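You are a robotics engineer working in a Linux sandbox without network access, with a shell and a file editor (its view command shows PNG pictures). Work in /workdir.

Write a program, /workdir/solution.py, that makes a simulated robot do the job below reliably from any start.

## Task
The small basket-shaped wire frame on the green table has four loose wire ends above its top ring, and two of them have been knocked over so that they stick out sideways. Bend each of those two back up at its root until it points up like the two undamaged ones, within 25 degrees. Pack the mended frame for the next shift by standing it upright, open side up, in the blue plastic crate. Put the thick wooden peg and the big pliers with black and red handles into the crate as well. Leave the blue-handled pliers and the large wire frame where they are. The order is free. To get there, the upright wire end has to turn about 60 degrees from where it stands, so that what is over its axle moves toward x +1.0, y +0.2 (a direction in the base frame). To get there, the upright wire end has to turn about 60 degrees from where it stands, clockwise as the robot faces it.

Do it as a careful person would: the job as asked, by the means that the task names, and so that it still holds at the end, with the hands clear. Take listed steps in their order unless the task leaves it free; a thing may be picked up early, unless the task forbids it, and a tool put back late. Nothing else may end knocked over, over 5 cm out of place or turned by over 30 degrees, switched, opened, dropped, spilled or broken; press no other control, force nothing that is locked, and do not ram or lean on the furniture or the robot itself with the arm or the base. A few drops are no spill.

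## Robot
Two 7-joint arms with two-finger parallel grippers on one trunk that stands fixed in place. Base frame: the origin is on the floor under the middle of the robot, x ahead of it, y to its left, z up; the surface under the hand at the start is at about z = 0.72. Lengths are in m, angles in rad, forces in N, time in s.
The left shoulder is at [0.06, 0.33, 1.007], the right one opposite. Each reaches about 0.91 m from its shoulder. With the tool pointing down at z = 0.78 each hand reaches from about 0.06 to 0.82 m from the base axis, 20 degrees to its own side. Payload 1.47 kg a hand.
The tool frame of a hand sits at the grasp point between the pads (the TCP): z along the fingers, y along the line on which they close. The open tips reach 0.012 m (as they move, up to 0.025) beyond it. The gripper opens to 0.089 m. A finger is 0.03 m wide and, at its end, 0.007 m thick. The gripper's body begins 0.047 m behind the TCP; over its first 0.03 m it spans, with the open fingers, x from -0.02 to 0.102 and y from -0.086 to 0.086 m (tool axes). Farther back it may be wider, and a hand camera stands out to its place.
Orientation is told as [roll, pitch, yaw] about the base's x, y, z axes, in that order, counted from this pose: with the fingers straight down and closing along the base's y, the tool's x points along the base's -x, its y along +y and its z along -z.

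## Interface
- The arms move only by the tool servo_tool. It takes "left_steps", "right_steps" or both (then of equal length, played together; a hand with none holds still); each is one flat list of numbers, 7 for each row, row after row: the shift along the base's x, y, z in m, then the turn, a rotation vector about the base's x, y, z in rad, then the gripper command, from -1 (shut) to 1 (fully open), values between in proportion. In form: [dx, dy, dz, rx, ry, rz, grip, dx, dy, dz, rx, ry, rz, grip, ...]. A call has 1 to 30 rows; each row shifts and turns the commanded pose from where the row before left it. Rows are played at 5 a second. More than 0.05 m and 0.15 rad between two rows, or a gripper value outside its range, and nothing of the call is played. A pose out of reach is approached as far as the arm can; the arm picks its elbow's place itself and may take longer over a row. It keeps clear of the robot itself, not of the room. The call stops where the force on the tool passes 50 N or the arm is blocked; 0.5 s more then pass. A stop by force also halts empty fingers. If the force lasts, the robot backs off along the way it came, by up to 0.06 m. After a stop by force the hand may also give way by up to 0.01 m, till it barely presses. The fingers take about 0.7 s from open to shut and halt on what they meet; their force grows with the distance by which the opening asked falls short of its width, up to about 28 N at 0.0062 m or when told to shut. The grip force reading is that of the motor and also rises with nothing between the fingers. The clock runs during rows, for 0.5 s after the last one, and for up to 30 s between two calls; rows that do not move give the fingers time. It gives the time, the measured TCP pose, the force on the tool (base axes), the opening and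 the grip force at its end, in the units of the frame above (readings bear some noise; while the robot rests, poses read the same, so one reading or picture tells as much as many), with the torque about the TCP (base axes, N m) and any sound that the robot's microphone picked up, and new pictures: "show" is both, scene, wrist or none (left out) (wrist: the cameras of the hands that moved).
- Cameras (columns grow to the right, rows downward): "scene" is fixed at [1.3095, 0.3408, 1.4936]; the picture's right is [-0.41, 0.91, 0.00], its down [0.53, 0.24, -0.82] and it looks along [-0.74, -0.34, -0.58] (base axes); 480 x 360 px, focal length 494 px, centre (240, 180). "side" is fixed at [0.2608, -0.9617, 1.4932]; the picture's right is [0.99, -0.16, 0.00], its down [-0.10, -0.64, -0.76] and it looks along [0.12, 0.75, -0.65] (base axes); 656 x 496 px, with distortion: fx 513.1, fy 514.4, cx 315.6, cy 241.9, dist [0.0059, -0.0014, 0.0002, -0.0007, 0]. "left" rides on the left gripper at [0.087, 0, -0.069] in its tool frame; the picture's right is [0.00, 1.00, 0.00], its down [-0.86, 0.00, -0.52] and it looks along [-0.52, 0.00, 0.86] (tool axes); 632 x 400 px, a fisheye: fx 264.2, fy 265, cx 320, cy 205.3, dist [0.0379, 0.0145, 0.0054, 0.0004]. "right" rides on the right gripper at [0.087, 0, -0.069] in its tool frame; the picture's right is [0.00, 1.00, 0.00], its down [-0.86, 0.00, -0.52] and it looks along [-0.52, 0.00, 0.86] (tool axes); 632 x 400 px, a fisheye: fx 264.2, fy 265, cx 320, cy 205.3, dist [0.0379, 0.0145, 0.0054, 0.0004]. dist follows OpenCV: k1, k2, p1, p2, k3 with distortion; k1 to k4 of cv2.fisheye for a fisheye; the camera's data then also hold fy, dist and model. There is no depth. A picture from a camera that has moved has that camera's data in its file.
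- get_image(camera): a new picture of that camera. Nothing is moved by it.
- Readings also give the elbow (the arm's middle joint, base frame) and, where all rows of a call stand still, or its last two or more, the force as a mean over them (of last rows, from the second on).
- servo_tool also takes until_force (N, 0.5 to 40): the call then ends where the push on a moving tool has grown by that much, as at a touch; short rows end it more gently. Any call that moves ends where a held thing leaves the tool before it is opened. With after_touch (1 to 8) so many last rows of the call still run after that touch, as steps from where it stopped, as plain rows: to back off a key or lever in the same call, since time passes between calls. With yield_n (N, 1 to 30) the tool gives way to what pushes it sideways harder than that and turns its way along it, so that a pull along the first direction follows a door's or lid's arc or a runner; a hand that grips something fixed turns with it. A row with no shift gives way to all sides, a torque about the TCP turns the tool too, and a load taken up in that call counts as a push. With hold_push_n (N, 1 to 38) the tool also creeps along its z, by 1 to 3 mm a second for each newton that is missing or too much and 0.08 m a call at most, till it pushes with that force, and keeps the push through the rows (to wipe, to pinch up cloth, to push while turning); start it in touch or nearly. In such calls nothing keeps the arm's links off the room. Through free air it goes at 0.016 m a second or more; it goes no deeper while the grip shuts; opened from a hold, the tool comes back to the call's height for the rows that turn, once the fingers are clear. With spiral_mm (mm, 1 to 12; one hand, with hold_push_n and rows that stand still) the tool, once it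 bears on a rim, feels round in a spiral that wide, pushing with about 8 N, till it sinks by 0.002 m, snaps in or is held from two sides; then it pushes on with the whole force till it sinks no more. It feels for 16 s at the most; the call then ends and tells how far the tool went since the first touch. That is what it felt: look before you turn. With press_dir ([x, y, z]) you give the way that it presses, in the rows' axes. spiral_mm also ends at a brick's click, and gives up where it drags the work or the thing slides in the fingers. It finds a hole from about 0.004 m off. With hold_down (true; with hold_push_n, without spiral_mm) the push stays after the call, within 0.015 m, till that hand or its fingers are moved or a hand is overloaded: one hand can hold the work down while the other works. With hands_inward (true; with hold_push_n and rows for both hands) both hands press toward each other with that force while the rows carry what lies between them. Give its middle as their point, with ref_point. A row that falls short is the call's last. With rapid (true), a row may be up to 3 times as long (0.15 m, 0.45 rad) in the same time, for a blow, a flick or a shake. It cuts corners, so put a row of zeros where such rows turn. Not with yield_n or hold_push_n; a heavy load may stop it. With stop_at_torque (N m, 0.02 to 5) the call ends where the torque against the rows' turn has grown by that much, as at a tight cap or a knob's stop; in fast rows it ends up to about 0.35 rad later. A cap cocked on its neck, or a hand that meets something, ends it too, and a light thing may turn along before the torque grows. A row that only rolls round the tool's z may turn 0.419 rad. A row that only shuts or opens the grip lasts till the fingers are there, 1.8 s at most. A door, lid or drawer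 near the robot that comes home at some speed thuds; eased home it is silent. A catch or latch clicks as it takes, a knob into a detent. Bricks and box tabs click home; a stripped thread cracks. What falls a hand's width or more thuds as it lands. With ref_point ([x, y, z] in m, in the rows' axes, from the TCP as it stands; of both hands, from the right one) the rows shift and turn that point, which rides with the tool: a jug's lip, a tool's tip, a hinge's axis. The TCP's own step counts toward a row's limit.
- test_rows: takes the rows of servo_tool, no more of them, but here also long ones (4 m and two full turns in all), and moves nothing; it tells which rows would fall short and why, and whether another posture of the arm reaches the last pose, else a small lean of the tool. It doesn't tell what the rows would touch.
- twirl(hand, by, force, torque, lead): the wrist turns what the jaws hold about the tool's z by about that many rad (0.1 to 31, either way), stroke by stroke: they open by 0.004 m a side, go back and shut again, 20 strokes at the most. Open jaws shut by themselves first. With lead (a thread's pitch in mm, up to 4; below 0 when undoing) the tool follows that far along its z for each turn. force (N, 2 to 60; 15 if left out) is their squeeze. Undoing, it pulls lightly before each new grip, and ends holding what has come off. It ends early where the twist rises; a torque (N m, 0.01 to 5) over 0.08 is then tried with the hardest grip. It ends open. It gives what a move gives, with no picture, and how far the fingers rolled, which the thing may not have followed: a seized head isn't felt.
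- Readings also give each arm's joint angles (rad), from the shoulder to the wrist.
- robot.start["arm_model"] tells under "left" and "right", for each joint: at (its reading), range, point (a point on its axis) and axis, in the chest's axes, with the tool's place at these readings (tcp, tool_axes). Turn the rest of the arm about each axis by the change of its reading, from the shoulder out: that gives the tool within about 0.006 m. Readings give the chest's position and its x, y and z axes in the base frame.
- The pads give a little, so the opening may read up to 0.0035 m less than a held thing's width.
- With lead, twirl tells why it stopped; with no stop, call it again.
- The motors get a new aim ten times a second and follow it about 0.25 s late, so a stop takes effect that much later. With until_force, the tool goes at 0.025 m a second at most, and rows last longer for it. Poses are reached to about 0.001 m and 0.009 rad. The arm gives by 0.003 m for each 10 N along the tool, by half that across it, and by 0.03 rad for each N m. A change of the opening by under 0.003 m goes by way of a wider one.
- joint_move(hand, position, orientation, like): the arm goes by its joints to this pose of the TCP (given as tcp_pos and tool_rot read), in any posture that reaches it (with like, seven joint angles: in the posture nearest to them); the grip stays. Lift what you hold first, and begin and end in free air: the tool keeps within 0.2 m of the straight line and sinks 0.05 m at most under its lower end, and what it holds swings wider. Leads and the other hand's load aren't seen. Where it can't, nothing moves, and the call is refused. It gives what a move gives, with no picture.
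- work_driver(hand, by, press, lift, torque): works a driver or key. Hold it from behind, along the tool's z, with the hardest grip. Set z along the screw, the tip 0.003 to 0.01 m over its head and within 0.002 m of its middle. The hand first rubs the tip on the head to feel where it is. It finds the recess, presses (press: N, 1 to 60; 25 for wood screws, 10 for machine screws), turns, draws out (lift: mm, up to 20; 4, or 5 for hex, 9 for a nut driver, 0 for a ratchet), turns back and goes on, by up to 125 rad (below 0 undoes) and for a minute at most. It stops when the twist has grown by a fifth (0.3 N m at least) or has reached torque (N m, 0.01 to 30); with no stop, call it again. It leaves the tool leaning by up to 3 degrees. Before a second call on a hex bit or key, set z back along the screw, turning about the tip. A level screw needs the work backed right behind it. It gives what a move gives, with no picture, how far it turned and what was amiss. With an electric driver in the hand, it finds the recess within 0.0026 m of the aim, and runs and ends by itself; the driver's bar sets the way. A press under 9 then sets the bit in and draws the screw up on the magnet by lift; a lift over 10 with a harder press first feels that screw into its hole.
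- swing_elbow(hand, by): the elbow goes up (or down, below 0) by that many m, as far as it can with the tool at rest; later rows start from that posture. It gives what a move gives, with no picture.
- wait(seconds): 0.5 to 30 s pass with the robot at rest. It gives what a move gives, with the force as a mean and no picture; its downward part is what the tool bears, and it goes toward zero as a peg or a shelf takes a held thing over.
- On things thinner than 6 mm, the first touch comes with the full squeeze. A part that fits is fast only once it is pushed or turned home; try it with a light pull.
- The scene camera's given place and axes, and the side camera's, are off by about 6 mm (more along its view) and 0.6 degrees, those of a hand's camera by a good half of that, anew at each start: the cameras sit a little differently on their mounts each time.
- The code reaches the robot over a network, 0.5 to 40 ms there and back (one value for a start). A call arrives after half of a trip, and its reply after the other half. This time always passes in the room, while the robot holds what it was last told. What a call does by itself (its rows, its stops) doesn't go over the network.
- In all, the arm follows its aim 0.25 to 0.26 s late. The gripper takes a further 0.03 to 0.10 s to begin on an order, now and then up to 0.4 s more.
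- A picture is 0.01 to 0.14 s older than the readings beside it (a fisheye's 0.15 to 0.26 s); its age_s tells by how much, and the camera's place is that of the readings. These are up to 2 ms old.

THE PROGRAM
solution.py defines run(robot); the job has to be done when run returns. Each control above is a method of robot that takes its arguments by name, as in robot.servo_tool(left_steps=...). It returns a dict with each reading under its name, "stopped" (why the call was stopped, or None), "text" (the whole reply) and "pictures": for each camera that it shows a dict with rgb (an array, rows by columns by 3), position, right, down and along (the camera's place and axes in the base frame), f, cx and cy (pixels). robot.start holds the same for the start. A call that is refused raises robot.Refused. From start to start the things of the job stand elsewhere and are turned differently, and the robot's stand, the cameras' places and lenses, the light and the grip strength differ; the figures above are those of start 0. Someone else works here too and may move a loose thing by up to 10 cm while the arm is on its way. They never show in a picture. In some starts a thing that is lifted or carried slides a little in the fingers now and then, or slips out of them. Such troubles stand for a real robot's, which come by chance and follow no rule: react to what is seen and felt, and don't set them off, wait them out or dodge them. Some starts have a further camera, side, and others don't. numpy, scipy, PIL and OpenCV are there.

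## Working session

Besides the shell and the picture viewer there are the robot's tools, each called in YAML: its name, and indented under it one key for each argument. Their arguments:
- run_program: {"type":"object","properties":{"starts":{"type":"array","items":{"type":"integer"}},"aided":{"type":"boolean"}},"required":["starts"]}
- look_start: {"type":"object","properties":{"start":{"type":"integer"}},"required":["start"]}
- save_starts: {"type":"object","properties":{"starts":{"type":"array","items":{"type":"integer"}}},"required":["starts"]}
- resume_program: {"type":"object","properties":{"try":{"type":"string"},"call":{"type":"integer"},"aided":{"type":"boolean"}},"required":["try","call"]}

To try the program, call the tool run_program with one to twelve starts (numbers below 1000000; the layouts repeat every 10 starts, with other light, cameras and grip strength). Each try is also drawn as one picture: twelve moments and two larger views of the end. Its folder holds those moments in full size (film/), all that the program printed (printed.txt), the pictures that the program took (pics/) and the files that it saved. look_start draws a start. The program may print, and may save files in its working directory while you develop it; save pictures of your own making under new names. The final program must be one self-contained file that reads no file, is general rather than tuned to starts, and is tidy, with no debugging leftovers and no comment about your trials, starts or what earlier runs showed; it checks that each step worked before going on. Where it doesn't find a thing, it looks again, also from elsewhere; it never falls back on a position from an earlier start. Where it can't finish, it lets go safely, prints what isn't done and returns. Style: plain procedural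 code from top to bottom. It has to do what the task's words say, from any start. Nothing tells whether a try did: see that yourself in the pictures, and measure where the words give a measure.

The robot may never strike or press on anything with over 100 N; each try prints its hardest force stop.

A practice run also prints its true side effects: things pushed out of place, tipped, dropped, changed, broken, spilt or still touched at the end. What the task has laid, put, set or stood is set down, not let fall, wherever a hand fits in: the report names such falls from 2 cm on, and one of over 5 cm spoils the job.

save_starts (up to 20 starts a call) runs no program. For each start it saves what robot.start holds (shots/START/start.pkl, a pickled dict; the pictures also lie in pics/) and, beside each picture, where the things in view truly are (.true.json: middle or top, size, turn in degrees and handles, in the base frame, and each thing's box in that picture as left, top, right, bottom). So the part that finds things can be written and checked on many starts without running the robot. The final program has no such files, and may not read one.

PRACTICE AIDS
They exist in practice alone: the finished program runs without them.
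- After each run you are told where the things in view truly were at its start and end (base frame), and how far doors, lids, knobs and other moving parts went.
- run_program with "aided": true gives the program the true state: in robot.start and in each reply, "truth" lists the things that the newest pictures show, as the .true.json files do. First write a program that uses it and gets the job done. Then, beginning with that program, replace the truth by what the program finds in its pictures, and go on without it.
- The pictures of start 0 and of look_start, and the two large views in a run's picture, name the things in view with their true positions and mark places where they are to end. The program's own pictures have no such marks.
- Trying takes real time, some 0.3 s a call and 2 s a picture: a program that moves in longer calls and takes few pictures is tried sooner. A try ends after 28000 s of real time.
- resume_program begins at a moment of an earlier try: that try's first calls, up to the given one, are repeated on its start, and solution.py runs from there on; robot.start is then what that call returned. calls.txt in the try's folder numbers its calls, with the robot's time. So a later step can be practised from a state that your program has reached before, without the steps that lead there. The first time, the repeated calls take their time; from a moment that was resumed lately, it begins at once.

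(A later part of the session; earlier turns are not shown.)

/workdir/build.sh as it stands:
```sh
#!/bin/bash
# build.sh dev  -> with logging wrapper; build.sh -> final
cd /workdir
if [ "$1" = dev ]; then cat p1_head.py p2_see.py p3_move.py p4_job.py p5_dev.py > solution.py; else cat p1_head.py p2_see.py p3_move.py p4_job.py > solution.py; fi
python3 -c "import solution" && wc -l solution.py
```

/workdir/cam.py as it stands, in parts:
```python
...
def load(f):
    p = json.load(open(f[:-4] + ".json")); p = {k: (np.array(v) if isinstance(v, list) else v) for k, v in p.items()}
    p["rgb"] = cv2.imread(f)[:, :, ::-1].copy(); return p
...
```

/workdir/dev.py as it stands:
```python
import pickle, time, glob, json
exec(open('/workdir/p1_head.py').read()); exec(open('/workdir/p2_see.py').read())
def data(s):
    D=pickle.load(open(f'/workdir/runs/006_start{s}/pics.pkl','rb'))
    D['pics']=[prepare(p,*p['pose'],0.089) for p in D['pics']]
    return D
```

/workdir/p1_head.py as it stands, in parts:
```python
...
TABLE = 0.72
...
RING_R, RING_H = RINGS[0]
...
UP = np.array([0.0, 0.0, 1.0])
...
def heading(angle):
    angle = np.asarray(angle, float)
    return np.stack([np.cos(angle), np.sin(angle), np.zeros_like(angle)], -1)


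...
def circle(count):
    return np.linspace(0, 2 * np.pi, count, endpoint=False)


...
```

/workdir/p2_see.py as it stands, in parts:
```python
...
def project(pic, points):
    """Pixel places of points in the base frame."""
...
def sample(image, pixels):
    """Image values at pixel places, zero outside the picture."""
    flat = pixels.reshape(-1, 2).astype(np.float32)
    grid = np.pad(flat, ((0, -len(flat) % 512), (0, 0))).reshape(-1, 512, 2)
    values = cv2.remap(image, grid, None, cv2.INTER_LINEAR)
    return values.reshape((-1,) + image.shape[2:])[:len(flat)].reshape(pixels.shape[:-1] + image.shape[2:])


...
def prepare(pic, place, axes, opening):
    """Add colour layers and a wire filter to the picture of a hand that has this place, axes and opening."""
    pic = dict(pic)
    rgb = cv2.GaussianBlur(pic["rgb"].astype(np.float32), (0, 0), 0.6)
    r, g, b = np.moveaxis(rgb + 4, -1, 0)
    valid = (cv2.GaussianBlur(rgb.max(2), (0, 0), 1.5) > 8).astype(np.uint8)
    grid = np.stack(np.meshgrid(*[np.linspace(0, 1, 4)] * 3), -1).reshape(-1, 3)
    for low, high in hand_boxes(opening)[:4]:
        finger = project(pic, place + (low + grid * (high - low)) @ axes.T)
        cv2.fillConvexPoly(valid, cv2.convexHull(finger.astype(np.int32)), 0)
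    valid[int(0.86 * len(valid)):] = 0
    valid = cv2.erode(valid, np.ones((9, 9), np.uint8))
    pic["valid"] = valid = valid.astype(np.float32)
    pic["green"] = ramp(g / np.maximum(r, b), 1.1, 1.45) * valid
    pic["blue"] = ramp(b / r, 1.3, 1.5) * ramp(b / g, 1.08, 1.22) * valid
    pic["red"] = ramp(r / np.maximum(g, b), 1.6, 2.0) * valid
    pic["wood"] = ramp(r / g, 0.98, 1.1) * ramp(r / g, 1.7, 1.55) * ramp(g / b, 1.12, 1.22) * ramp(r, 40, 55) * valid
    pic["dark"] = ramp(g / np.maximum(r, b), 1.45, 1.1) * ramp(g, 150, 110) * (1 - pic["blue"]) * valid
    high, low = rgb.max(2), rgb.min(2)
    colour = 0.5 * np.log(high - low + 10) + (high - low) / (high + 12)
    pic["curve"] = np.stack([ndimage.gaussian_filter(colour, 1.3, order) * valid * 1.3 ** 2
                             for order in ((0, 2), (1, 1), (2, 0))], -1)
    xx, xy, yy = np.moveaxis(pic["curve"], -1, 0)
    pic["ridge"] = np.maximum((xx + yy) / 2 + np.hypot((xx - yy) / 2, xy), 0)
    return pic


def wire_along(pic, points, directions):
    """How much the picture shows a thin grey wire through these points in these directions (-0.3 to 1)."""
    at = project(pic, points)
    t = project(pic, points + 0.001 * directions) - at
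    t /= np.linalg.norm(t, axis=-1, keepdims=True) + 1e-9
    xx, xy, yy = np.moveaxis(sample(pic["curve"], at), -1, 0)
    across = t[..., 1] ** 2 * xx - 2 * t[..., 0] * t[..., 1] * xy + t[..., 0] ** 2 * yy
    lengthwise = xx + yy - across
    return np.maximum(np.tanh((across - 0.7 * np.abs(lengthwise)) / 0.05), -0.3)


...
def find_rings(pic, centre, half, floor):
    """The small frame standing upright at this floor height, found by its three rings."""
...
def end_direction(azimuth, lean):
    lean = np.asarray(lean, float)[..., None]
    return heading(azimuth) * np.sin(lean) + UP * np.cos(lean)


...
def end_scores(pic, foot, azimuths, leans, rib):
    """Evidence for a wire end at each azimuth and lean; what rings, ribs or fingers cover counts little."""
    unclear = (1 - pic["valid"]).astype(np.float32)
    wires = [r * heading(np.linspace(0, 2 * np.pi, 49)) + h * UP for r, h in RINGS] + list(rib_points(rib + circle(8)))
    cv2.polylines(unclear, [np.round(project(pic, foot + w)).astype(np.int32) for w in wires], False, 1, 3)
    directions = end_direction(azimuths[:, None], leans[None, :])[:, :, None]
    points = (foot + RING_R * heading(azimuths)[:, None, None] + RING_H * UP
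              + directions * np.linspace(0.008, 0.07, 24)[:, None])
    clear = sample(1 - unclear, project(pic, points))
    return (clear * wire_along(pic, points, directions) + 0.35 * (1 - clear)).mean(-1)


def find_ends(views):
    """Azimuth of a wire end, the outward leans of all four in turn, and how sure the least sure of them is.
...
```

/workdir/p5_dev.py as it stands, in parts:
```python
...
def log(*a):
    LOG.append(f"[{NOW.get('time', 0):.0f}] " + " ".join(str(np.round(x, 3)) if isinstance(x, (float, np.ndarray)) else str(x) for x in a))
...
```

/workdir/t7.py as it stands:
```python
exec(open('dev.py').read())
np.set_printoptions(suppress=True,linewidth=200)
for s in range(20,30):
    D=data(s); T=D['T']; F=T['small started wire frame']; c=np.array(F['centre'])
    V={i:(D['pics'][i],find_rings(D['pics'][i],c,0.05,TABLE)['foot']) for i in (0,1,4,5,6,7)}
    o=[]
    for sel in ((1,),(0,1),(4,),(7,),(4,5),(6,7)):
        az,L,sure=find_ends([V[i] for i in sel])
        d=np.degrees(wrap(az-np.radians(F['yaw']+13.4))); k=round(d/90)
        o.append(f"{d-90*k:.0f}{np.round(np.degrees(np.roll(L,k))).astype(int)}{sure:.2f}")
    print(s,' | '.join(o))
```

```bash
cd /workdir
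grep -v fit_rings runs/008_start2/log.txt | cut -c1-260 | head -90
```

```text
[14] #6 survey frame [ 0.594 -0.002  0.72 ] yaw 13 sc 0.84 leans [-34  69  62   5] sure 0.01 | true [0.59, 0.0, 0.77] yaw 180.0 tilt 0; peg [ 0.627 -0.157  0.72 ] yaw 0 sc 0.92 standing | true [0.625, -0.155, 0.78] yaw -143.0 tilt 0; pliers [ 0.377 -0.28   0.7
[16] #8 first_reachable left [0.64 0.31 1.1  1.57 0.   0.  ] room 0.227 merit 0.050 of 56 (0.0s)
[19] #10 locate_crate crate [0.631 0.308 0.72 ] yaw 1 sc 0.97 | true [0.631, 0.308, 0.806] yaw 180.0 tilt 0 (0.4s)
[19] #11 first_reachable left [ 0.59 -0.    0.98  1.01  0.    0.  ] room 0.081 merit 0.050 of 90 (0.0s)
[22] #14 first_reachable left [0.6  0.   0.98 2.58 0.   0.  ] room 0.075 merit 0.050 of 30 (0.0s)
[26] #17 first_reachable left [0.59 0.   0.98 1.01 0.   0.  ] room 0.075 merit 0.050 of 60 (0.0s)
[29] #20 first_reachable left [0.59 0.   0.98 2.58 0.   0.  ] room 0.075 merit 0.050 of 30 (0.0s)
[33] #22 locate frame [0.591 0.003 0.72 ] yaw 13 sc 0.97 leans [ 2 67 64 -6] sure 0.11 | true [0.59, 0.0, 0.77] yaw 180.0 tilt 0 (1.0s)
[37] #24 first_reachable right [ 0.63 -0.16  0.96 -1.57  0.    0.  ] room 0.085 merit 0.050 of 360 (0.0s)
[42] #27 locate peg [ 0.623 -0.149  0.72 ] yaw 0 sc 0.92 standing | true [0.625, -0.155, 0.78] yaw -143.0 tilt 0 (0.4s)
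[47] #31 first_reachable left [ 0.36 -0.25  0.96  1.57  0.    0.  ] room 0.079 merit 0.047 of 297 (0.0s)
[52] #33 locate pliers [ 0.373 -0.275  0.72 ] yaw 277 sc 0.87 | true [0.364, -0.282, 0.728] yaw -82.0 tilt 0 (0.8s)
[52] #34 first_reachable left [ 0.37 -0.29  0.74  4.83 -0.    0.  ] room 0.050 merit 0.032 of 6 (0.0s)
[71] #42 pick pliers left w 0.0507 gf 23.1 F [-0.8, 0.7, -3.6] M [-0.08, -0.01, 0.02] (0.5s)
[71] #43 first_reachable left [0.56 0.29 0.76 4.74 0.   0.  ] room 0.025 merit 0.031 of 150 (0.0s)
[79]   call 48 stopped: stopped in row 9 (left hand): the force on the tool passed its limit at 54 N (the readings are from after the stop); the commanded pose is now the measured one {'left_ft_force': [0.3, 0.2, -2.1], 'left_grip_force': 20.9}
[81] put FAILED the left hand was stopped: stopped in row 9 (left hand): the force on the tool passed its limit at 54 N (the readings are from after the stop); the commanded pose is now the measured one
[83] #50 first_reachable left [0.56 0.29 0.76 4.74 0.   0.  ] room 0.025 merit 0.031 of 150 (0.0s)
[87]   call 54 stopped: stopped in row 4 (left hand): the force on the tool changed by as much as was asked; the commanded pose now lies on the row's line, as far along as the tool got {'left_ft_force': [-0.9, -0.7, -0.7], 'left_grip_force': 20.1}
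[88] put FAILED the pliers did not come to rest
[88]   call 55 stopped: stopped in row 4 (left hand): the held thing left the tool; the commanded pose is now the measured one {'left_ft_force': [1.2, -0.6, 1.6], 'left_grip_force': 3.0}
[89] #56 first_reachable left [0.56 0.29 0.76 4.74 0.   0.  ] room 0.025 merit 0.032 of 150 (0.0s)
[93]   call 60 stopped: stopped in row 17 (left hand): the force on the tool changed by as much as was asked; the commanded pose now lies on the row's line, as far along as the tool got {'left_ft_force': [-0.3, -0.2, 0.1], 'left_grip_force': 17.3}
[97] put FAILED the pliers did not come to rest
[102] #64 first_reachable left [0.56 0.29 0.96 4.71 0.   0.  ] room 0.075 merit 0.050 of 330 (0.0s)
[103] #66 locate pliers [0.55  0.29  0.733] yaw 276 sc 0.64 | true [0.539, 0.29, 0.728] yaw -84.0 tilt 0 (0.7s)
[109] #68 first_reachable right [ 0.62 -0.15  0.96 -1.57  0.    0.  ] room 0.080 merit 0.050 of 360 (0.0s)
[114] #71 locate peg [ 0.623 -0.149  0.72 ] yaw 0 sc 0.91 standing | true [0.625, -0.155, 0.78] yaw -143.0 tilt 0 (0.4s)
[119] #75 first_reachable left [ 0.62 -0.15  0.81  2.36 -0.19 -0.19] room 0.007 merit 0.010 of 9 (0.0s)
[138] #84 pick peg left w 0.0398 gf 22.6 F [0.8, -0.5, -1.7] M [0.04, 0.0, -0.02] (0.2s)
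[138] #85 first_reachable left [ 0.63  0.28  0.82  1.59 -0.26 -0.01] room 0.023 merit 0.023 of 570 (0.0s)
[147]   call 91 stopped: stopped in row 15 (left hand): the force on the tool changed by as much as was asked; the commanded pose now lies on the row's line, as far along as the tool got {'left_ft_force': [0.0, 0.2, -0.5], 'left_grip_force': 22.8}
[155] #95 put left w 0.0887 gf 0.1 F [0.8, -0.2, 0.6] M [0.01, -0.01, -0.01] (0.8s)
[155] #96 first_reachable left [0.63 0.28 0.96 1.57 0.   0.  ] room 0.098 merit 0.050 of 330 (0.0s)
[157] #98 locate peg [0.631 0.271 0.733] yaw 0 sc 0.85 standing | true [0.632, 0.279, 0.78] yaw 172.0 tilt 0 (0.4s)
[157] #99 first_reachable left [0.59 0.   0.98 1.01 0.   0.  ] room 0.075 merit 0.050 of 90 (0.0s)
[159] #102 first_reachable left [0.59 0.   0.98 2.58 0.   0.  ] room 0.081 merit 0.050 of 30 (0.0s)
[162] #105 first_reachable left [0.59 0.   0.98 1.01 0.   0.  ] room 0.076 merit 0.050 of 60 (0.0s)
[166] #108 first_reachable left [0.59 0.   0.98 2.58 0.   0.  ] room 0.082 merit 0.050 of 30 (0.0s)
[170] #111 first_reachable left [0.59 0.   0.98 1.01 0.   0.  ] room 0.076 merit 0.050 of 60 (0.0s)
[173] #114 first_reachable left [0.59 0.   0.98 2.58 0.   0.  ] room 0.075 merit 0.050 of 30 (0.0s)
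[176] #117 first_reachable left [0.59 0.   0.98 4.15 0.   0.  ] room 0.076 merit 0.050 of 60 (0.0s)
[180] locate FAILED the frame could not be measured
[180] #120 first_reachable left [0.59 0.   0.98 4.15 0.   0.  ] room 0.080 merit 0.050 of 90 (0.0s)
[181] #123 first_reachable left [ 0.59 -0.    0.98  2.58  0.    0.  ] room 0.081 merit 0.050 of 30 (0.0s)
[184] #125 locate frame [ 0.587 -0.     0.72 ] yaw 13 sc 0.97 leans [ 6 64 68  5] sure 0.18 | true [0.59, 0.0, 0.77] yaw 180.0 tilt 0 (0.5s)
[184] #126 first_reachable left [ 0.52  0.04  0.82  1.01 -0.07 -0.12] room 0.022 merit 0.032 of 6 (0.0s)
[198] #134 pick frame left w 0.0055 gf 21.1 F [0.3, 1.2, -0.5] M [0.03, 0.06, -0.01] (0.1s)
[198] #135 first_reachable left [ 0.45 -0.04  0.82  1.54 -0.   -0.14] room 0.081 merit 0.031 of 300 (0.0s)
[202]   call 139 stopped: stopped in row 18 (left hand): the force on the tool changed by as much as was asked; the commanded pose now lies on the row's line, as far along as the tool got {'left_ft_force': [-0.4, -0.1, 0.8], 'left_grip_force': 21.8}
[210] #143 put left w 0.0884 gf 0.0 F [0.1, 0.1, -0.3] M [-0.01, 0.0, 0.01] (0.6s)
[210] #144 first_reachable left [ 0.53 -0.04  0.98  1.54  0.    0.  ] room 0.082 merit 0.050 of 120 (0.0s)
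[212] #147 first_reachable left [ 0.54 -0.03  0.98  3.11  0.    0.  ] room 0.075 merit 0.050 of 60 (0.0s)
[215] #150 first_reachable left [ 0.53 -0.04  0.98  1.54  0.    0.  ] room 0.075 merit 0.050 of 60 (0.0s)
[219] #152 locate frame [ 0.534 -0.035  0.72 ] yaw 43 sc 0.97 leans [ 5 67 66 -7] sure 0.12 | true [0.534, -0.038, 0.77] yaw -150.0 tilt 0 (0.8s)
[219] #153 first_reachable left [ 0.45 -0.03  0.82  1.54 -0.   -0.14] room 0.020 merit 0.031 of 8 (0.0s)
[230] #161 pick frame left w 0.0053 gf 21.5 F [-0.2, -0.2, -0.4] M [-0.01, 0.07, -0.01] (0.1s)
[230] #162 first_reachable left [ 0.44 -0.04  0.82  1.54 -0.   -0.14] room 0.080 merit 0.035 of 300 (0.0s)
[233]   call 166 stopped: stopped in row 18 (left hand): the force on the tool changed by as much as was asked; the commanded pose now lies on the row's line, as far along as the tool got {'left_ft_force': [0.5, 0.2, -0.3], 'left_grip_force': 21.6}
[241] #170 put left w 0.089 gf 0.1 F [0.5, 0.2, -0.9] M [-0.01, 0.0, 0.0] (0.6s)
[241] #171 first_reachable left [ 0.53 -0.04  0.98  1.54  0.    0.  ] room 0.075 merit 0.050 of 120 (0.0s)
[242] #174 first_reachable left [ 0.53 -0.04  0.98  3.11  0.    0.  ] room 0.075 merit 0.050 of 60 (0.0s)
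[246] #176 locate frame [ 0.531 -0.039  0.72 ] yaw 44 sc 0.96 leans [ 4 66 66 -7] sure 0.14 | true [0.532, -0.041, 0.77] yaw -149.0 tilt 0 (0.5s)
[246] #177 first_reachable left [ 0.49 -0.08  0.93  3.91 -0.3   0.31] room 0.033 merit 0.023 of 14 (0.0s)
[262] #187 bend 2 (0.2s)
[262] #188 first_reachable left [ 0.53 -0.04  0.98  4.69  0.    0.  ] room 0.075 merit 0.050 of 120 (0.0s)
[266] #193 first_reachable left [ 0.53 -0.04  0.98  3.12  0.    0.  ] room 0.075 merit 0.050 of 60 (0.0s)
[269] #195 locate frame [ 0.533 -0.036  0.72 ] yaw 43 sc 0.97 leans [-9 65 25  4] sure 0.30 | true [0.535, -0.034, 0.77] yaw -151.0 tilt 0 (0.5s)
[273] #197 first_reachable right [ 0.5  -0.    0.92 -0.82  0.44  0.41] room 0.015 merit 0.018 of 14 (0.0s)
[290] #207 bend 1 (0.3s)
[294] #209 first_reachable left [ 0.53 -0.04  0.98  1.54  0.    0.  ] room 0.074 merit 0.050 of 120 (0.0s)
[299] #212 first_reachable left [ 0.54 -0.03  0.98  3.11  0.    0.  ] room 0.076 merit 0.050 of 60 (0.0s)
[303] #214 locate frame [ 0.535 -0.03   0.72 ] yaw 45 sc 0.97 leans [ 5 11 27 -3] sure 0.15 | true [0.536, -0.032, 0.77] yaw -149.0 tilt 0 (0.5s)
[303]   test left hand would fall short: row 1, 2, 3, 4, 5 (row 1: joint 1 at its end (1 is at the shoulder); short by 0.008 m and 0.035 rad; another posture of the arm reaches the last pose)
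[303]   test left hand would fall short: row 2, 3 (row 2: joint 1 at its end (1 is at the shoulder); short by 0.046 m and 0.297 rad; another posture of the arm reaches the last pose)
[303]   test left hand would fall short: row 2, 3, 4, 5, 6 (row 2: joint 1 at its end (1 is at the shoulder); short by 0.037 m and 0.611 rad; another posture of the arm reaches the last pose)
[303]   test left hand would fall short: row 2, 3, 4 (row 2: joint 1 at its end (1 is at the shoulder); short by 0.009 m and 0.14 rad; another posture of the arm reaches the last pose)
[303] #219 first_reachable left [ 0.5  -0.07  0.93  3.93 -0.3   0.3 ] room 0.037 merit 0.025 of 8 (0.0s)
[316] #229 bend 2 (0.2s)
[316] #230 first_reachable left [ 0.54 -0.03  0.98  4.71  0.    0.  ] room 0.077 merit 0.050 of 120 (0.0s)
[318] #233 first_reachable left [ 0.54 -0.03  0.98  3.14  0.    0.  ] room 0.076 merit 0.050 of 60 (0.0s)
[322] #235 locate frame [ 0.535 -0.032  0.72 ] yaw 43 sc 0.97 leans [-7 11 15  5] sure 0.30 | true [0.537, -0.031, 0.77] yaw -150.0 tilt 0 (0.5s)
[322]   test left hand would fall short: row 1, 2 (row 1: joint 1 at its end (1 is at the shoulder); short by 0.021 m and 0.122 rad; another posture of the arm reaches the last pose)
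[322]   test left hand would fall short: row 3, 4 (row 3: joint 1 at its end (1 is at the shoulder); short by 0.025 m and 0.471 rad; another posture of the arm reaches the last pose)
[322] #238 first_reachable left [ 0.48 -0.08  0.93  3.89 -0.17  0.19] room 0.039 merit 0.027 of 8 (0.0s)
[334] #248 bend 2 (0.2s)
[334] #249 first_reachable left [ 0.53 -0.03  0.98  4.68  0.    0.  ] room 0.075 merit 0.050 of 120 (0.0s)
[336] #252 first_reachable left [ 0.54 -0.03  0.98  3.11  0.    0.  ] room 0.075 merit 0.050 of 60 (0.0s)
[340] #254 locate frame [ 0.538 -0.03   0.72 ] yaw 43 sc 0.98 leans [-9 12 13  5] sure 0.28 | true [0.54, -0.029, 0.77] yaw -151.0 tilt 0 (0.5s)
[340] #255 first_reachable left [ 0.54 -0.03  0.98  3.11  0.    0.  ] room 0.075 merit 0.050 of 120 (0.0s)
```

View /workdir/runs/008_start2/film.png

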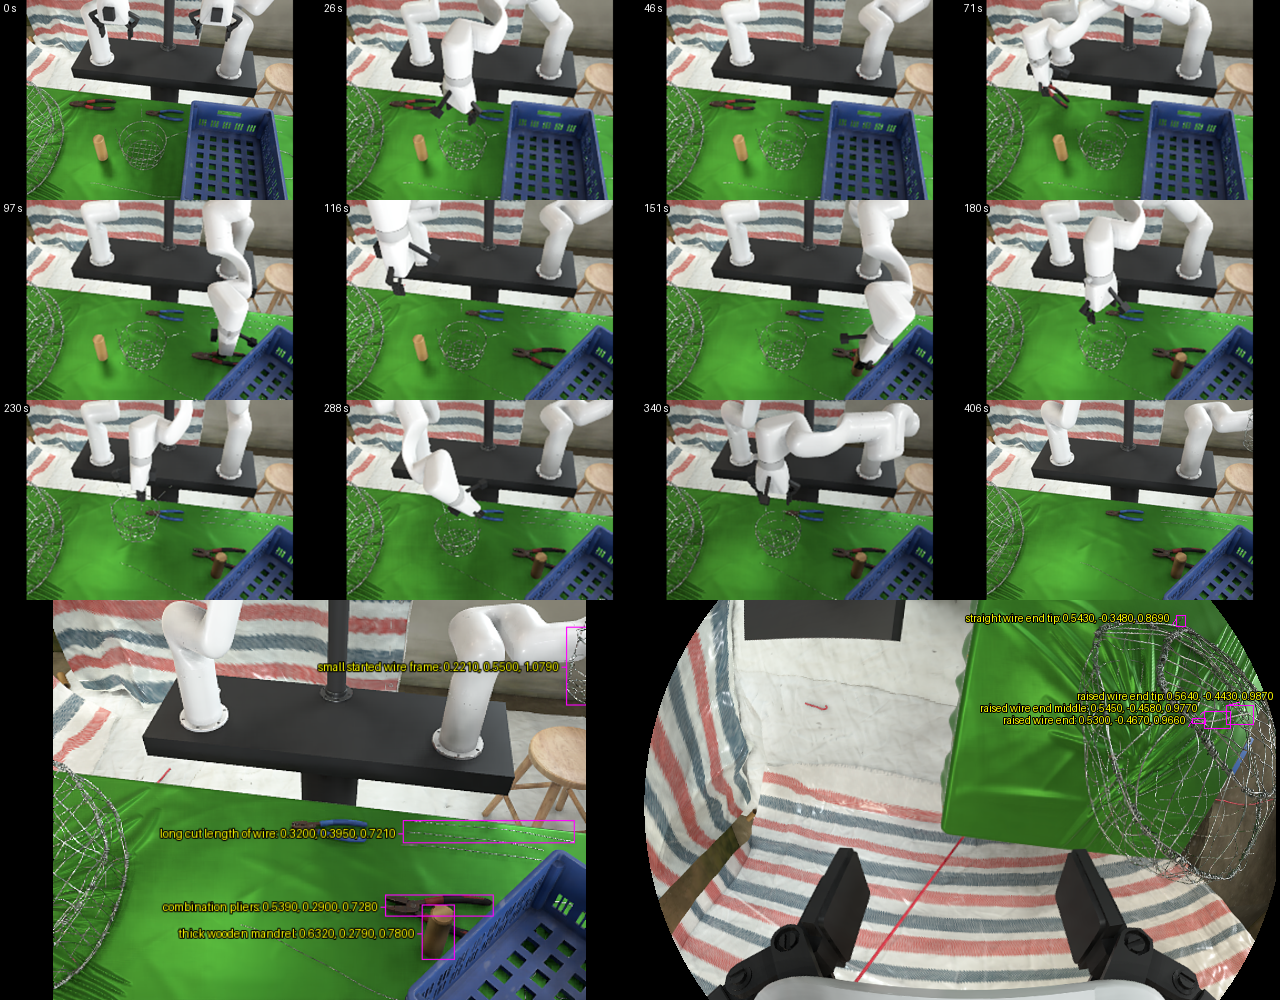

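```bash
cd /workdir && cat >> dev.py <<'E'
exec(open('/workdir/p3_move.py').read()); exec(open('/workdir/p4_job.py').read())
np.set_printoptions(suppress=True,linewidth=200)
def runpics(run):
    P=pickle.load(open(glob.glob(f'/workdir/runs/{run}/pics.pkl')[0],'rb'))
    for p in P: p['rgb']=cv2.imdecode(p['rgb'],1)
    return {p['n']:p for p in P}
def prep(p): return prepare(p,*p['pose'])
def sheet(ims,cols=3,scale=1.0,labels=None):
    ims=[cv2.resize(np.ascontiguousarray(i[:,:,::-1]),(632,400)) for i in ims]
    for i,l in zip(ims,labels or []): cv2.putText(i,str(l),(4,20),0,0.7,(0,255,255),2)
    while len(ims)%cols: ims.append(np.zeros_like(ims[0]))
    cv2.imwrite('/workdir/v/m.png',cv2.resize(np.vstack([np.hstack(ims[i:i+cols]) for i in range(0,len(ims),cols)]),None,fx=scale,fy=scale,interpolation=cv2.INTER_AREA))
E
cat > sp.py <<'E'
import sys
exec(open('/workdir/dev.py').read())
P=runpics(sys.argv[1])
if len(sys.argv)==2: print([(n,p['hand'][0]) for n,p in P.items()])
else:
    ns=[min(P,key=lambda k:abs(k-int(a))) for a in sys.argv[3:]]
    sheet([P[n]['rgb'] for n in ns],3,float(sys.argv[2]),ns)
E
python3 sp.py 008_start2; python3 sp.py 008_start2 0.8 13 16 37 47 52 89 137 181 185; sed -n 36,50p runs/008_start2/calls.txt | cut -c1-200; grep fit_rings runs/008_start2/log.txt | sed -n 15,40p | cut -c1-80
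```

```text
[(3, 'l'), (6, 'r'), (10, 'l'), (13, 'l'), (16, 'l'), (19, 'l'), (22, 'l'), (27, 'r'), (33, 'l'), (36, 'l'), (47, 'l'), (52, 'l'), (58, 'l'), (66, 'l'), (71, 'r'), (78, 'l'), (89, 'l'), (98, 'l'), (101, 'l'), (104, 'l'), (107, 'l'), (110, 'l'), (113, 'l'), (116, 'l'), (119, 'l'), (122, 'l'), (125, 'l'), (128, 'l'), (137, 'l'), (146, 'l'), (149, 'l'), (152, 'l'), (155, 'l'), (164, 'l'), (173, 'l'), (176, 'l'), (179, 'l'), (182, 'l'), (192, 'l'), (195, 'l'), (199, 'r'), (202, 'r'), (211, 'l'), (214, 'l'), (221, 'l'), (224, 'l'), (232, 'l'), (235, 'l'), (240, 'l'), (243, 'l'), (251, 'l'), (254, 'l'), (257, 'l'), (260, 'l'), (265, 'l'), (276, 'l'), (280, 'l'), (284, 'l'), (289, 'l'), (293, 'l'), (297, 'l'), (301, 'l'), (305, 'l'), (309, 'l'), (313, 'l')]
36 58.5 s get_image
37 59.9 s servo_tool
38 62.8 s servo_tool
39 65.6 s servo_tool
40 67.0 s servo_tool
41 68.9 s servo_tool
42 70.7 s servo_tool
43 70.9 s test_rows
44 73.1 s servo_tool
45 77.9 s servo_tool
46 78.6 s servo_tool
47 78.6 s get_image
48 81.3 s servo_tool
49 83.2 s servo_tool
50 83.4 s test_rows
[188] #128 fit_rings [ 0.592 -0.     0.72 ] 0.95 (0.0s)
[212] #146 fit_rings [ 0.537 -0.034  0.719] 0.95 (0.1s)
[215] #149 fit_rings [ 0.531 -0.037  0.719] 0.97 (0.1s)
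[219] #152 fit_rings [ 0.536 -0.034  0.719] 0.97 (0.1s)
[220] #155 fit_rings [ 0.535 -0.036  0.72 ] 0.94 (0.0s)
[242] #173 fit_rings [ 0.534 -0.038  0.718] 0.97 (0.1s)
[246] #176 fit_rings [ 0.529 -0.04   0.719] 0.96 (0.1s)
[249] #179 fit_rings [ 0.531 -0.043  0.717] 0.93 (0.0s)
[266] #192 fit_rings [ 0.535 -0.038  0.719] 0.97 (0.1s)
[269] #195 fit_rings [ 0.532 -0.034  0.719] 0.97 (0.1s)
[278] #199 fit_rings [ 0.532 -0.034  0.717] 0.91 (0.0s)
[299] #211 fit_rings [ 0.537 -0.029  0.718] 0.95 (0.1s)
[303] #214 fit_rings [ 0.533 -0.031  0.719] 0.97 (0.1s)
[305] #221 fit_rings [ 0.533 -0.035  0.718] 0.99 (0.0s)
[318] #232 fit_rings [ 0.536 -0.034  0.718] 0.95 (0.1s)
[322] #235 fit_rings [ 0.534 -0.031  0.719] 0.97 (0.1s)
[324] #240 fit_rings [ 0.534 -0.034  0.718] 0.99 (0.0s)
[336] #251 fit_rings [ 0.539 -0.031  0.717] 0.96 (0.1s)
[340] #254 fit_rings [ 0.537 -0.028  0.719] 0.98 (0.1s)
[341] #257 fit_rings [ 0.536 -0.028  0.718] 0.97 (0.1s)
[344] #260 fit_rings [ 0.541 -0.026  0.718] 0.97 (0.1s)
[349] #265 fit_rings [ 0.536 -0.03   0.722] 0.95 (0.0s)
```

View /workdir/v/m.png

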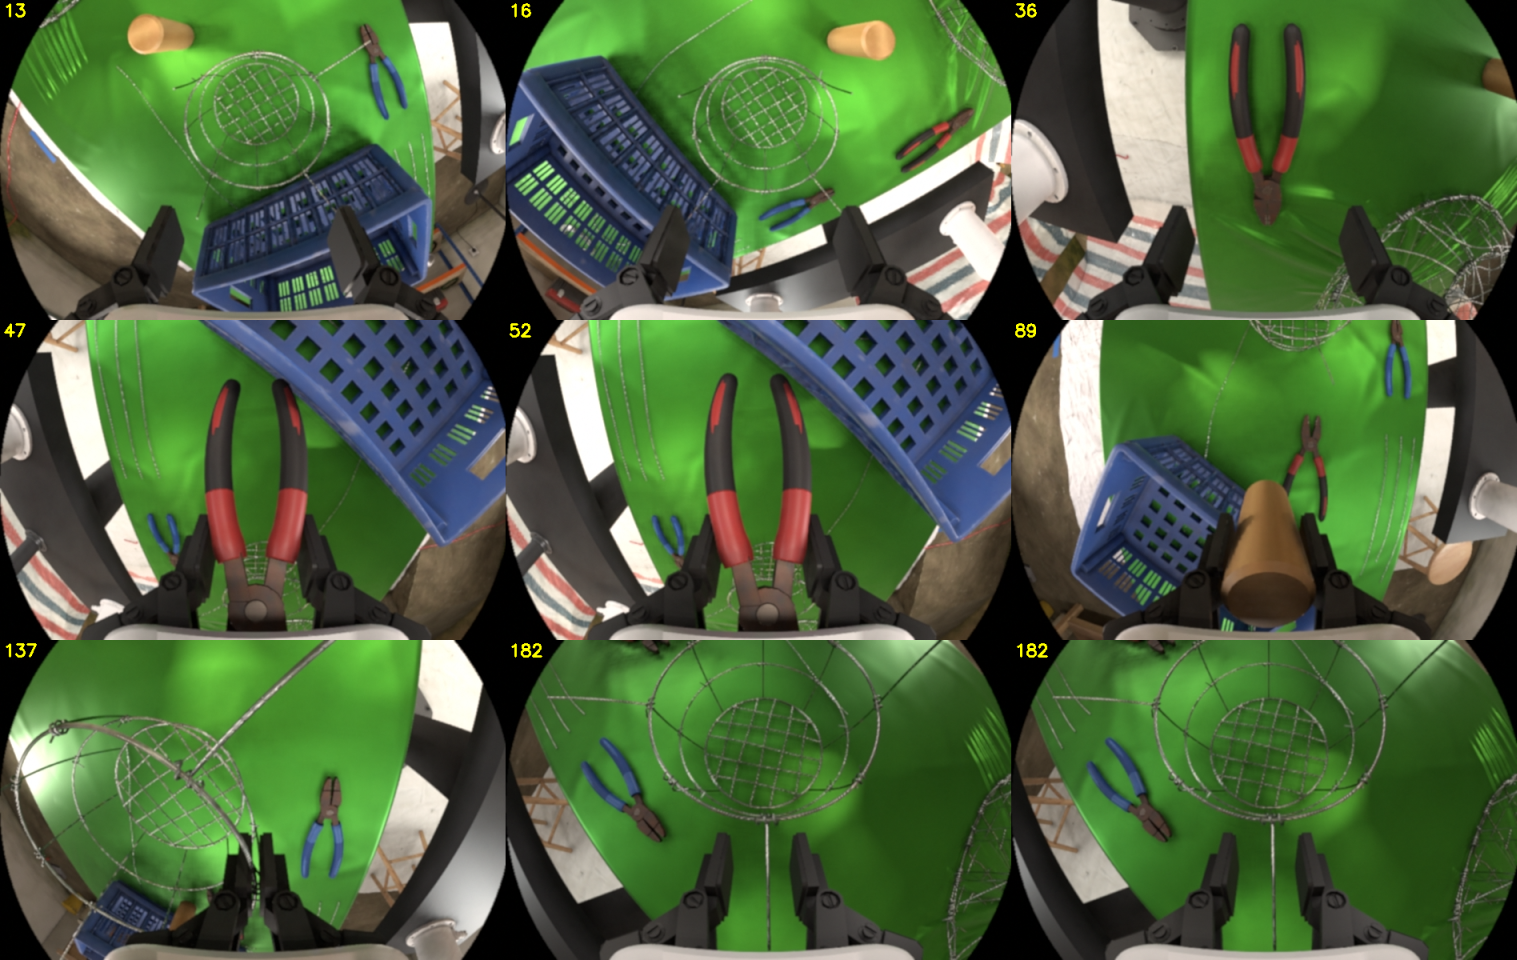

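```bash
cd /workdir && cat >> dev.py <<'E'
def true_leans(p, frame):
    """leans (deg) of the ends in the order of frame['yaw'], from the truth of one picture (nan if not listed)"""
    T={t['name']:t for t in p['truth']}
    out=np.full(4,np.nan)
    c=frame['at']
    for t in p['truth']:
        if t['name'] in('upright wire end','upright wire end middle','upright wire end tip'):
            pv=np.array(t['pivot'])-c; ce=np.array(t['centre'])-c
            i=int(np.round((np.arctan2(pv[1],pv[0])-frame['yaw'])/(np.pi/2)))%4
            if t['name']=='upright wire end': out[i]=3.5-t['now']
            elif np.isnan(out[i]):
                d=ce-pv; out[i]=np.degrees(np.arctan2(d@heading(frame['yaw']+i*np.pi/2),d[2]))
    return out
E
cat > t12.py <<'E'
exec(open('dev.py').read())
P=runpics('008_start2')
leans=np.radians(np.arange(-36,101,2))
ims=[]
for n in (13,16,192,195,211,214,232,235,251,254):
    p=prep(P[n]); f=find_rings(p,P[n]['seen']['frame']['at'],0.1,TABLE)
    f['yaw'],f['leans'],f['sure']=find_ends([(p,f['foot'])])
    print(n,np.round(np.degrees(f['leans'])),np.round(true_leans(P[n],f)),round(f['sure'],2))
    if n in (13,192,251):
        sc=end_scores(p,f['foot'],f['yaw']+circle(4),leans,f['yaw'])
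        print((sc[:,4:32]*100).astype(int))
        im=cv2.resize(P[n]['rgb'],None,fx=2,fy=2,interpolation=cv2.INTER_CUBIC)
        for i in range(4):
            a=f['yaw']+i*np.pi/2
            for L,c in ((3.5,(255,0,0)),(-9,(0,0,255)),(16,(255,255,0))):
                q=project(p,f['foot']+RING_R*heading(a)+RING_H*UP+0.078*end_direction(a,np.radians(L)))*2+.5
                cv2.circle(im,tuple(q.astype(int)),3,c,-1)
        ims.append(im[:640,320:960])
cv2.imwrite('v/m.png',np.hstack(ims)[:,:,::-1])
E
python3 t12.py; grep -v fit_rings runs/008_start2/log.txt | cut -c1-200 | sed -n 91,100p
```

```text
13 [ 3. 69. 61. -7.] [ 5. 61. 64.  8.] 0.06
[[ -9 -16 -15  -1  -3  -4  -7 -11 -14 -19 -18 -16 -10  14  33  41  37  20  -1 -12 -17 -20 -19 -17 -15 -16 -16 -15]
 [ -5 -14 -10 -15  -5   9  11   1  -9 -17 -22 -11 -11 -20 -22 -22 -23 -19 -11 -11 -10 -13 -14 -16 -14 -12  -9  -6]
 [ -8  -7  -4  -6   0   6  -9 -22 -15 -11  34  38  15   4   8   6  -5 -10 -11 -13 -13 -11 -11 -10  -8  -7  -4  -1]
 [ -7  -4  -4  -6  -2   4 -11 -18 -13   0  35  26   6  -3 -15   0  18  14  -8  -9  -6  -5  -7  -8  -8  -8  -8  -7]]
16 [-8. 67. 74. -1.] [ 5. 61. 64.  8.] 0.03
192 [-9. 63. 24.  6.] [ 4. 64. 25.  6.] 0.32
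[[ -5  -9 -13  -4  -3 -25 -19 -14  -7  34  30   5  -6 -11  -4  17  20  -1 -19 -24 -24 -19 -19 -17 -14 -14 -15 -14]
 [ -5  -8  -8  -4  -4   3   6 -18 -14  -5  35  28   4  -2  -5  -6  -8  -9 -10 -11 -12 -15 -16 -18 -18 -20 -21 -24]
 [ -1  -5  -5  -5  -8  -8  -9 -12 -13 -15 -17 -18 -20 -21 -23 -24 -23 -24 -22 -17  -9   0  11  31  65  88  93  95]
 [ -3  -6  -8  -8 -12 -15 -16 -15 -13  -5   3  16  33  51  72  80  80  71  44  14   0  -7 -13 -15 -16 -17 -17 -16]]
195 [-10.  74.  28.   4.] [ 4. 60. 25.  6.] 0.05
211 [ 6. 11. 27. -8.] [ 5. 12. 31.  6.] 0.09
214 [-10.  11.  30.   5.] [ 5. 12. 31.  6.] 0.28
232 [-7. 12. 14.  6.] [ 5. 13. 18.  9.] 0.02
235 [-7. 10. 16.  3.] [ 5. 13. 18.  9.] 0.12
251 [-8. 12. 13.  5.] [ 5. 13. 15.  6.] 0.14
[[ -3  -4  -9  -7   1  -7 -23 -14 -14  32  36  18  -5  -9  -5   6   7  -6 -21 -25 -23 -19 -17 -17 -15 -12 -12 -12]
 [ -5  -7  -3  -7  -3   5   4 -17 -12  -5  35  31   2  -7  -9 -12 -16  -4  19  40  22 -15 -22 -23 -22 -19 -19 -19]
 [ -2  -4  -8 -11 -12 -14 -15 -16 -19 -20 -21 -19 -11  -5   2  14  29  51  78  92  94  92  77  43  20  11   4   0]
 [ -3  -5  -9 -10 -12 -13 -12 -10 -13 -11  -6   0  12  29  54  77  82  80  67  36  14   1  -4  -8 -11 -12 -12 -10]]
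254 [-6. 14. 13.  5.] [ 5. 13. 15.  6.] 0.15
[341] #258 first_reachable left [ 0.54 -0.03  0.98  1.54  0.    0.  ] room 0.075 merit 0.050 of 60 (0.0s)
[344] #260 locate frame [ 0.538 -0.027  0.72 ] yaw 43 sc 0.97 leans [ 5 11 13 -4] sure 0.23 | true [0.54, -0.029, 0.77] yaw -151.0 tilt 0 (0.5s)
[344]   test left hand would fall short: row 1, 2, 3, 4 (row 1: joint 1 at its end (1 is at the shoulder); short by 0.02 m and 0.262 rad; another posture of the arm reaches the last pose)
[344] #262 first_reachable left [ 0.54  0.06  0.82  3.11 -0.14  0.  ] room 0.009 merit 0.019 of 8 (0.0s)
[360] #271 pick frame left w 0.0049 gf 21.3 F [-0.2, -0.1, -1.1] M [0.07, -0.03, 0.0] (0.2s)
[360] #272 first_reachable left [ 0.64  0.33  0.83  4.73  0.   -0.13] room 0.002 merit 0.009 of 503 (0.0s)
[366]   call 277 stopped: stopped in row 6 (left hand): the force on the tool passed its limit at 50 N (the readings are from after the stop); the commanded pose is now the measured one {'left_ft_forc
[368] put FAILED the left hand was stopped: stopped in row 6 (left hand): the force on the tool passed its limit at 50 N (the readings are from after the stop); the commanded pose is now the measured 
[368] #278 first_reachable left [ 0.64  0.33  0.83  4.73  0.   -0.13] room 0.002 merit 0.009 of 503 (0.0s)
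[370]   call 281 stopped: stopped in row 7 (left hand): the force on the tool passed its limit at 74 N (the readings are from after the stop); the commanded pose is now the measured one {'left_ft_forc
```

View /workdir/v/m.png

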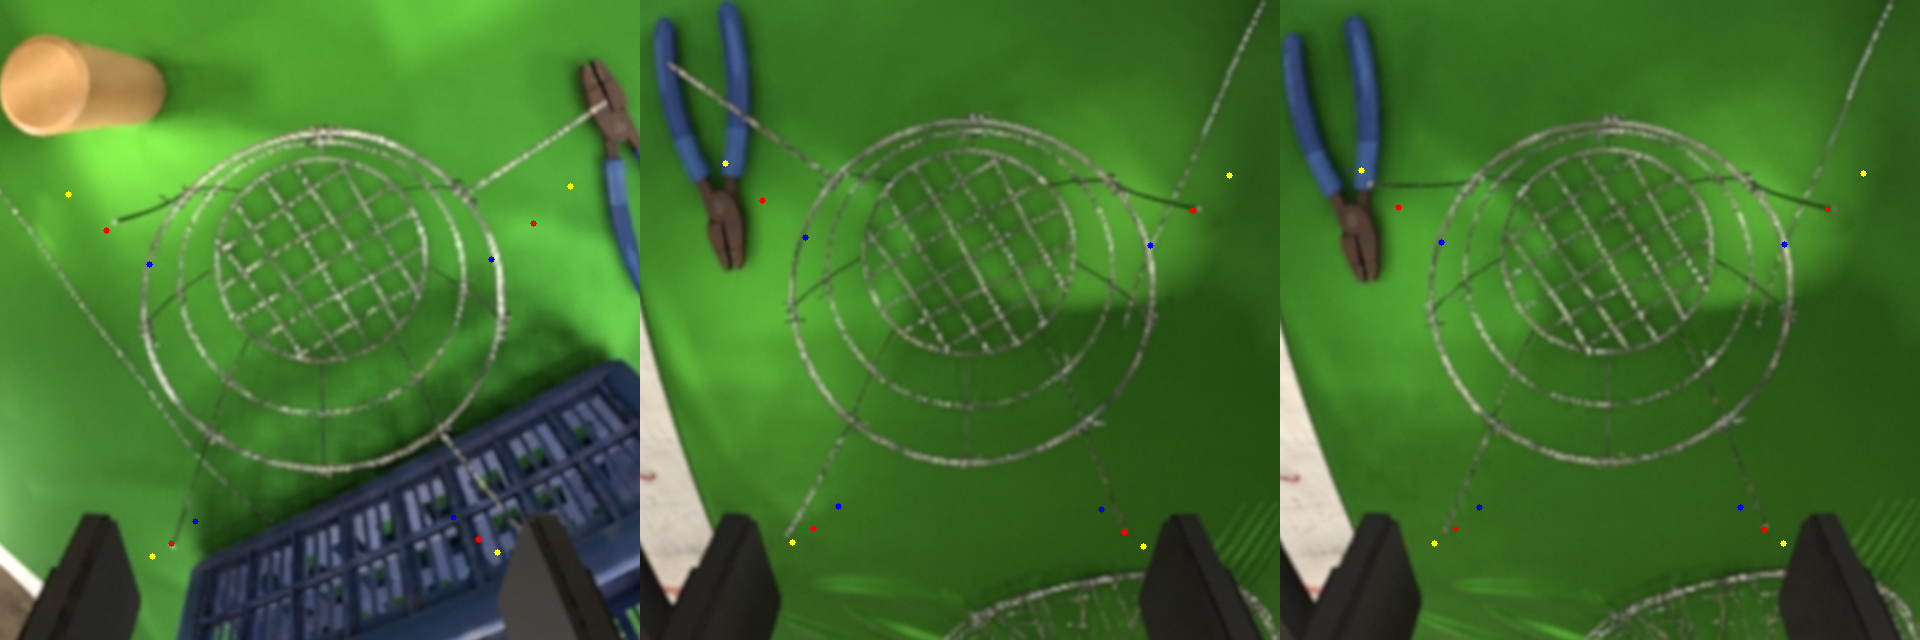

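```bash
cd /workdir && python3 - <<'E'
s=open('p2_see.py').read()
a=s.index('    colour = 0.5 * np.log'); b=s.index('    xx, xy, yy = np.moveaxis(pic["curve"]')
s=s[:a]+'''    colour = 0.5 * np.log(high - low + 10) + (high - low) / (high + 12)
    for layer, image in (("grey wire", colour), ("dark wire", 1.5 * np.log(high + 10))):
        pic[layer] = np.stack([ndimage.gaussian_filter(image, 1.3, order) * valid * 1.3 ** 2
                               for order in ((0, 2), (1, 1), (2, 0))], -1)
'''+s[b:]
s=s.replace('np.moveaxis(pic["curve"], -1, 0)','np.moveaxis(pic["grey wire"], -1, 0)')
s=s.replace('def wire_along(pic, points, directions):','def wire_along(pic, points, directions, layer="grey wire"):')
s=s.replace('a thin grey wire through','a thin wire through')
s=s.replace('sample(pic["curve"], at)','sample(pic[layer], at)')
s=s.replace('''    return (clear * wire_along(pic, points, directions) + 0.35 * (1 - clear)).mean(-1)''','''    wire = np.maximum(*(wire_along(pic, points, directions, layer) for layer in ("grey wire", "dark wire")))
    return (clear * wire + 0.2 * (1 - clear)).mean(-1)''')
open('p2_see.py','w').write(s)
E
cat > t12.py <<'E'
exec(open('dev.py').read())
P=runpics('008_start2')
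for ns in ((13,16),(19,22),(101,104),(146,149),(192,195),(211,214),(232,235),(251,254)):
    V=[];o=[]
    for n in ns:
        p=prep(P[n]); f=find_rings(p,P[n]['seen']['frame']['at'],0.1,TABLE); V.append((p,f['foot']))
        f['yaw'],f['leans'],f['sure']=find_ends(V[-1:]); o.append(f"{np.round(np.degrees(f['leans']))} {f['sure']:.2f}")
    f['yaw'],f['leans'],f['sure']=find_ends(V)
    print(ns,o,np.round(np.degrees(f['leans'])),np.round(true_leans(P[n],f)),round(f['sure'],2))
E
python3 t12.py; python3 t7.py
```

```text
(13, 16) ['[ 2. 70. 60.  5.] 0.14', '[ 4. 67. 76.  5.] 0.05'] [ 4. 69. 65.  4.] [ 5. 61. 64.  8.] 0.02
(19, 22) ['[ 3. 70. 64.  5.] 0.09', '[ 4. 68. 78.  4.] 0.08'] [ 4. 66. 68.  5.] [ 5. 61. 64.  8.] 0.05
(101, 104) ['[ 4. 64. 63.  4.] 0.16', '[ 4. 67. 72.  5.] 0.08'] [ 4. 65. 67.  5.] [ 4. 61. 64.  8.] 0.16
(146, 149) ['[ 3. 64. 66.  5.] 0.22', '[ 5. 69. 76.  5.] 0.09'] [ 4. 66. 68.  5.] [ 4. 59. 64.  6.] 0.07
(192, 195) ['[ 4. 63. 24.  7.] 0.27', '[ 5. 76. 28.  4.] 0.07'] [ 5. 66. 26.  4.] [ 4. 60. 25.  6.] 0.22
(211, 214) ['[ 4.  8. 26.  4.] 0.64', '[ 5. 13. 29.  4.] 0.15'] [ 5. 11. 26.  4.] [ 5. 12. 31.  6.] 0.54
(232, 235) ['[ 5. 10. 14.  6.] 0.49', '[ 4. 12. 15.  5.] 0.15'] [ 4. 10. 14.  6.] [ 5. 13. 18.  9.] 0.39
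(251, 254) ['[ 3. 10. 13.  5.] 0.50', '[ 5. 14. 12.  4.] 0.22'] [ 4. 11. 12.  4.] [ 5. 13. 15.  6.] 0.52
20 -0[65  3  6 65]0.11 | 1[64  4 -1 63]0.15 | -1[65  5  5 65]0.38 | -0[64  3  5 65]0.35 | -0[66  4  3 63]0.32 | -0[64  2  5 65]0.44
21 -0[65  4 80 64]0.01 | 1[62  4 30 62]0.02 | -0[64 -4  3 63]0.34 | -0[65  4  5 64]0.43 | -0[65  4  3 62]0.21 | -0[65  2  5 64]0.35
22 1[65  6 10 61]0.04 | 1[65  4  8 64]0.07 | 1[65  5  4 63]0.39 | -0[64  4  4 65]0.34 | -0[64  4  4 65]0.23 | -0[62  4  5 65]0.36
23 1[61  2  7 63]0.03 | 1[62  4  9 63]0.04 | -0[64  4  6 64]0.35 | -1[64  3  4 63]0.39 | -0[64  2  4 65]0.22 | -0[64  2  4 63]0.32
24 1[66  5  3 61]0.06 | 1[63  4  5 61]0.06 | -1[65  4  5 64]0.31 | -0[64  4  5 63]0.38 | -0[65  4  4 63]0.23 | -0[64  3  5 64]0.46
25 1[65  5  5 63]0.33 | -0[64  4  4 65]0.26 | 1[65  6  4 64]0.51 | 1[65  3  4 63]0.41 | 1[67  5  4 64]0.34 | 1[65  3  4 63]0.38
26 -0[60  3  8 65]0.03 | -0[64  4  5 65]0.07 | -1[64  5  4 64]0.44 | -0[63  4  4 64]0.31 | -0[66  4  4 63]0.27 | -0[62  3  4 65]0.24
27 1[60  5 13 63]0.04 | 1[64  4  9 65]0.11 | 1[64  4  5 63]0.51 | 1[64  3  4 64]0.20 | 1[65  4  4 64]0.14 | 1[64  4  4 64]0.35
28 1[56  5  9 61]0.02 | 1[65  3  7 63]0.03 | 1[65  4  4 64]0.30 | -0[64  6  2 64]0.19 | 1[64  4  3 63]0.22 | -0[65  5  3 65]0.27
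29 -0[64  4 13 62]0.04 | 1[60  4 20 61]0.03 | -0[64  4  5 63]0.43 | -1[63  2  4 63]0.34 | -0[64  4  4 64]0.21 | -0[65  3  4 62]0.36
```

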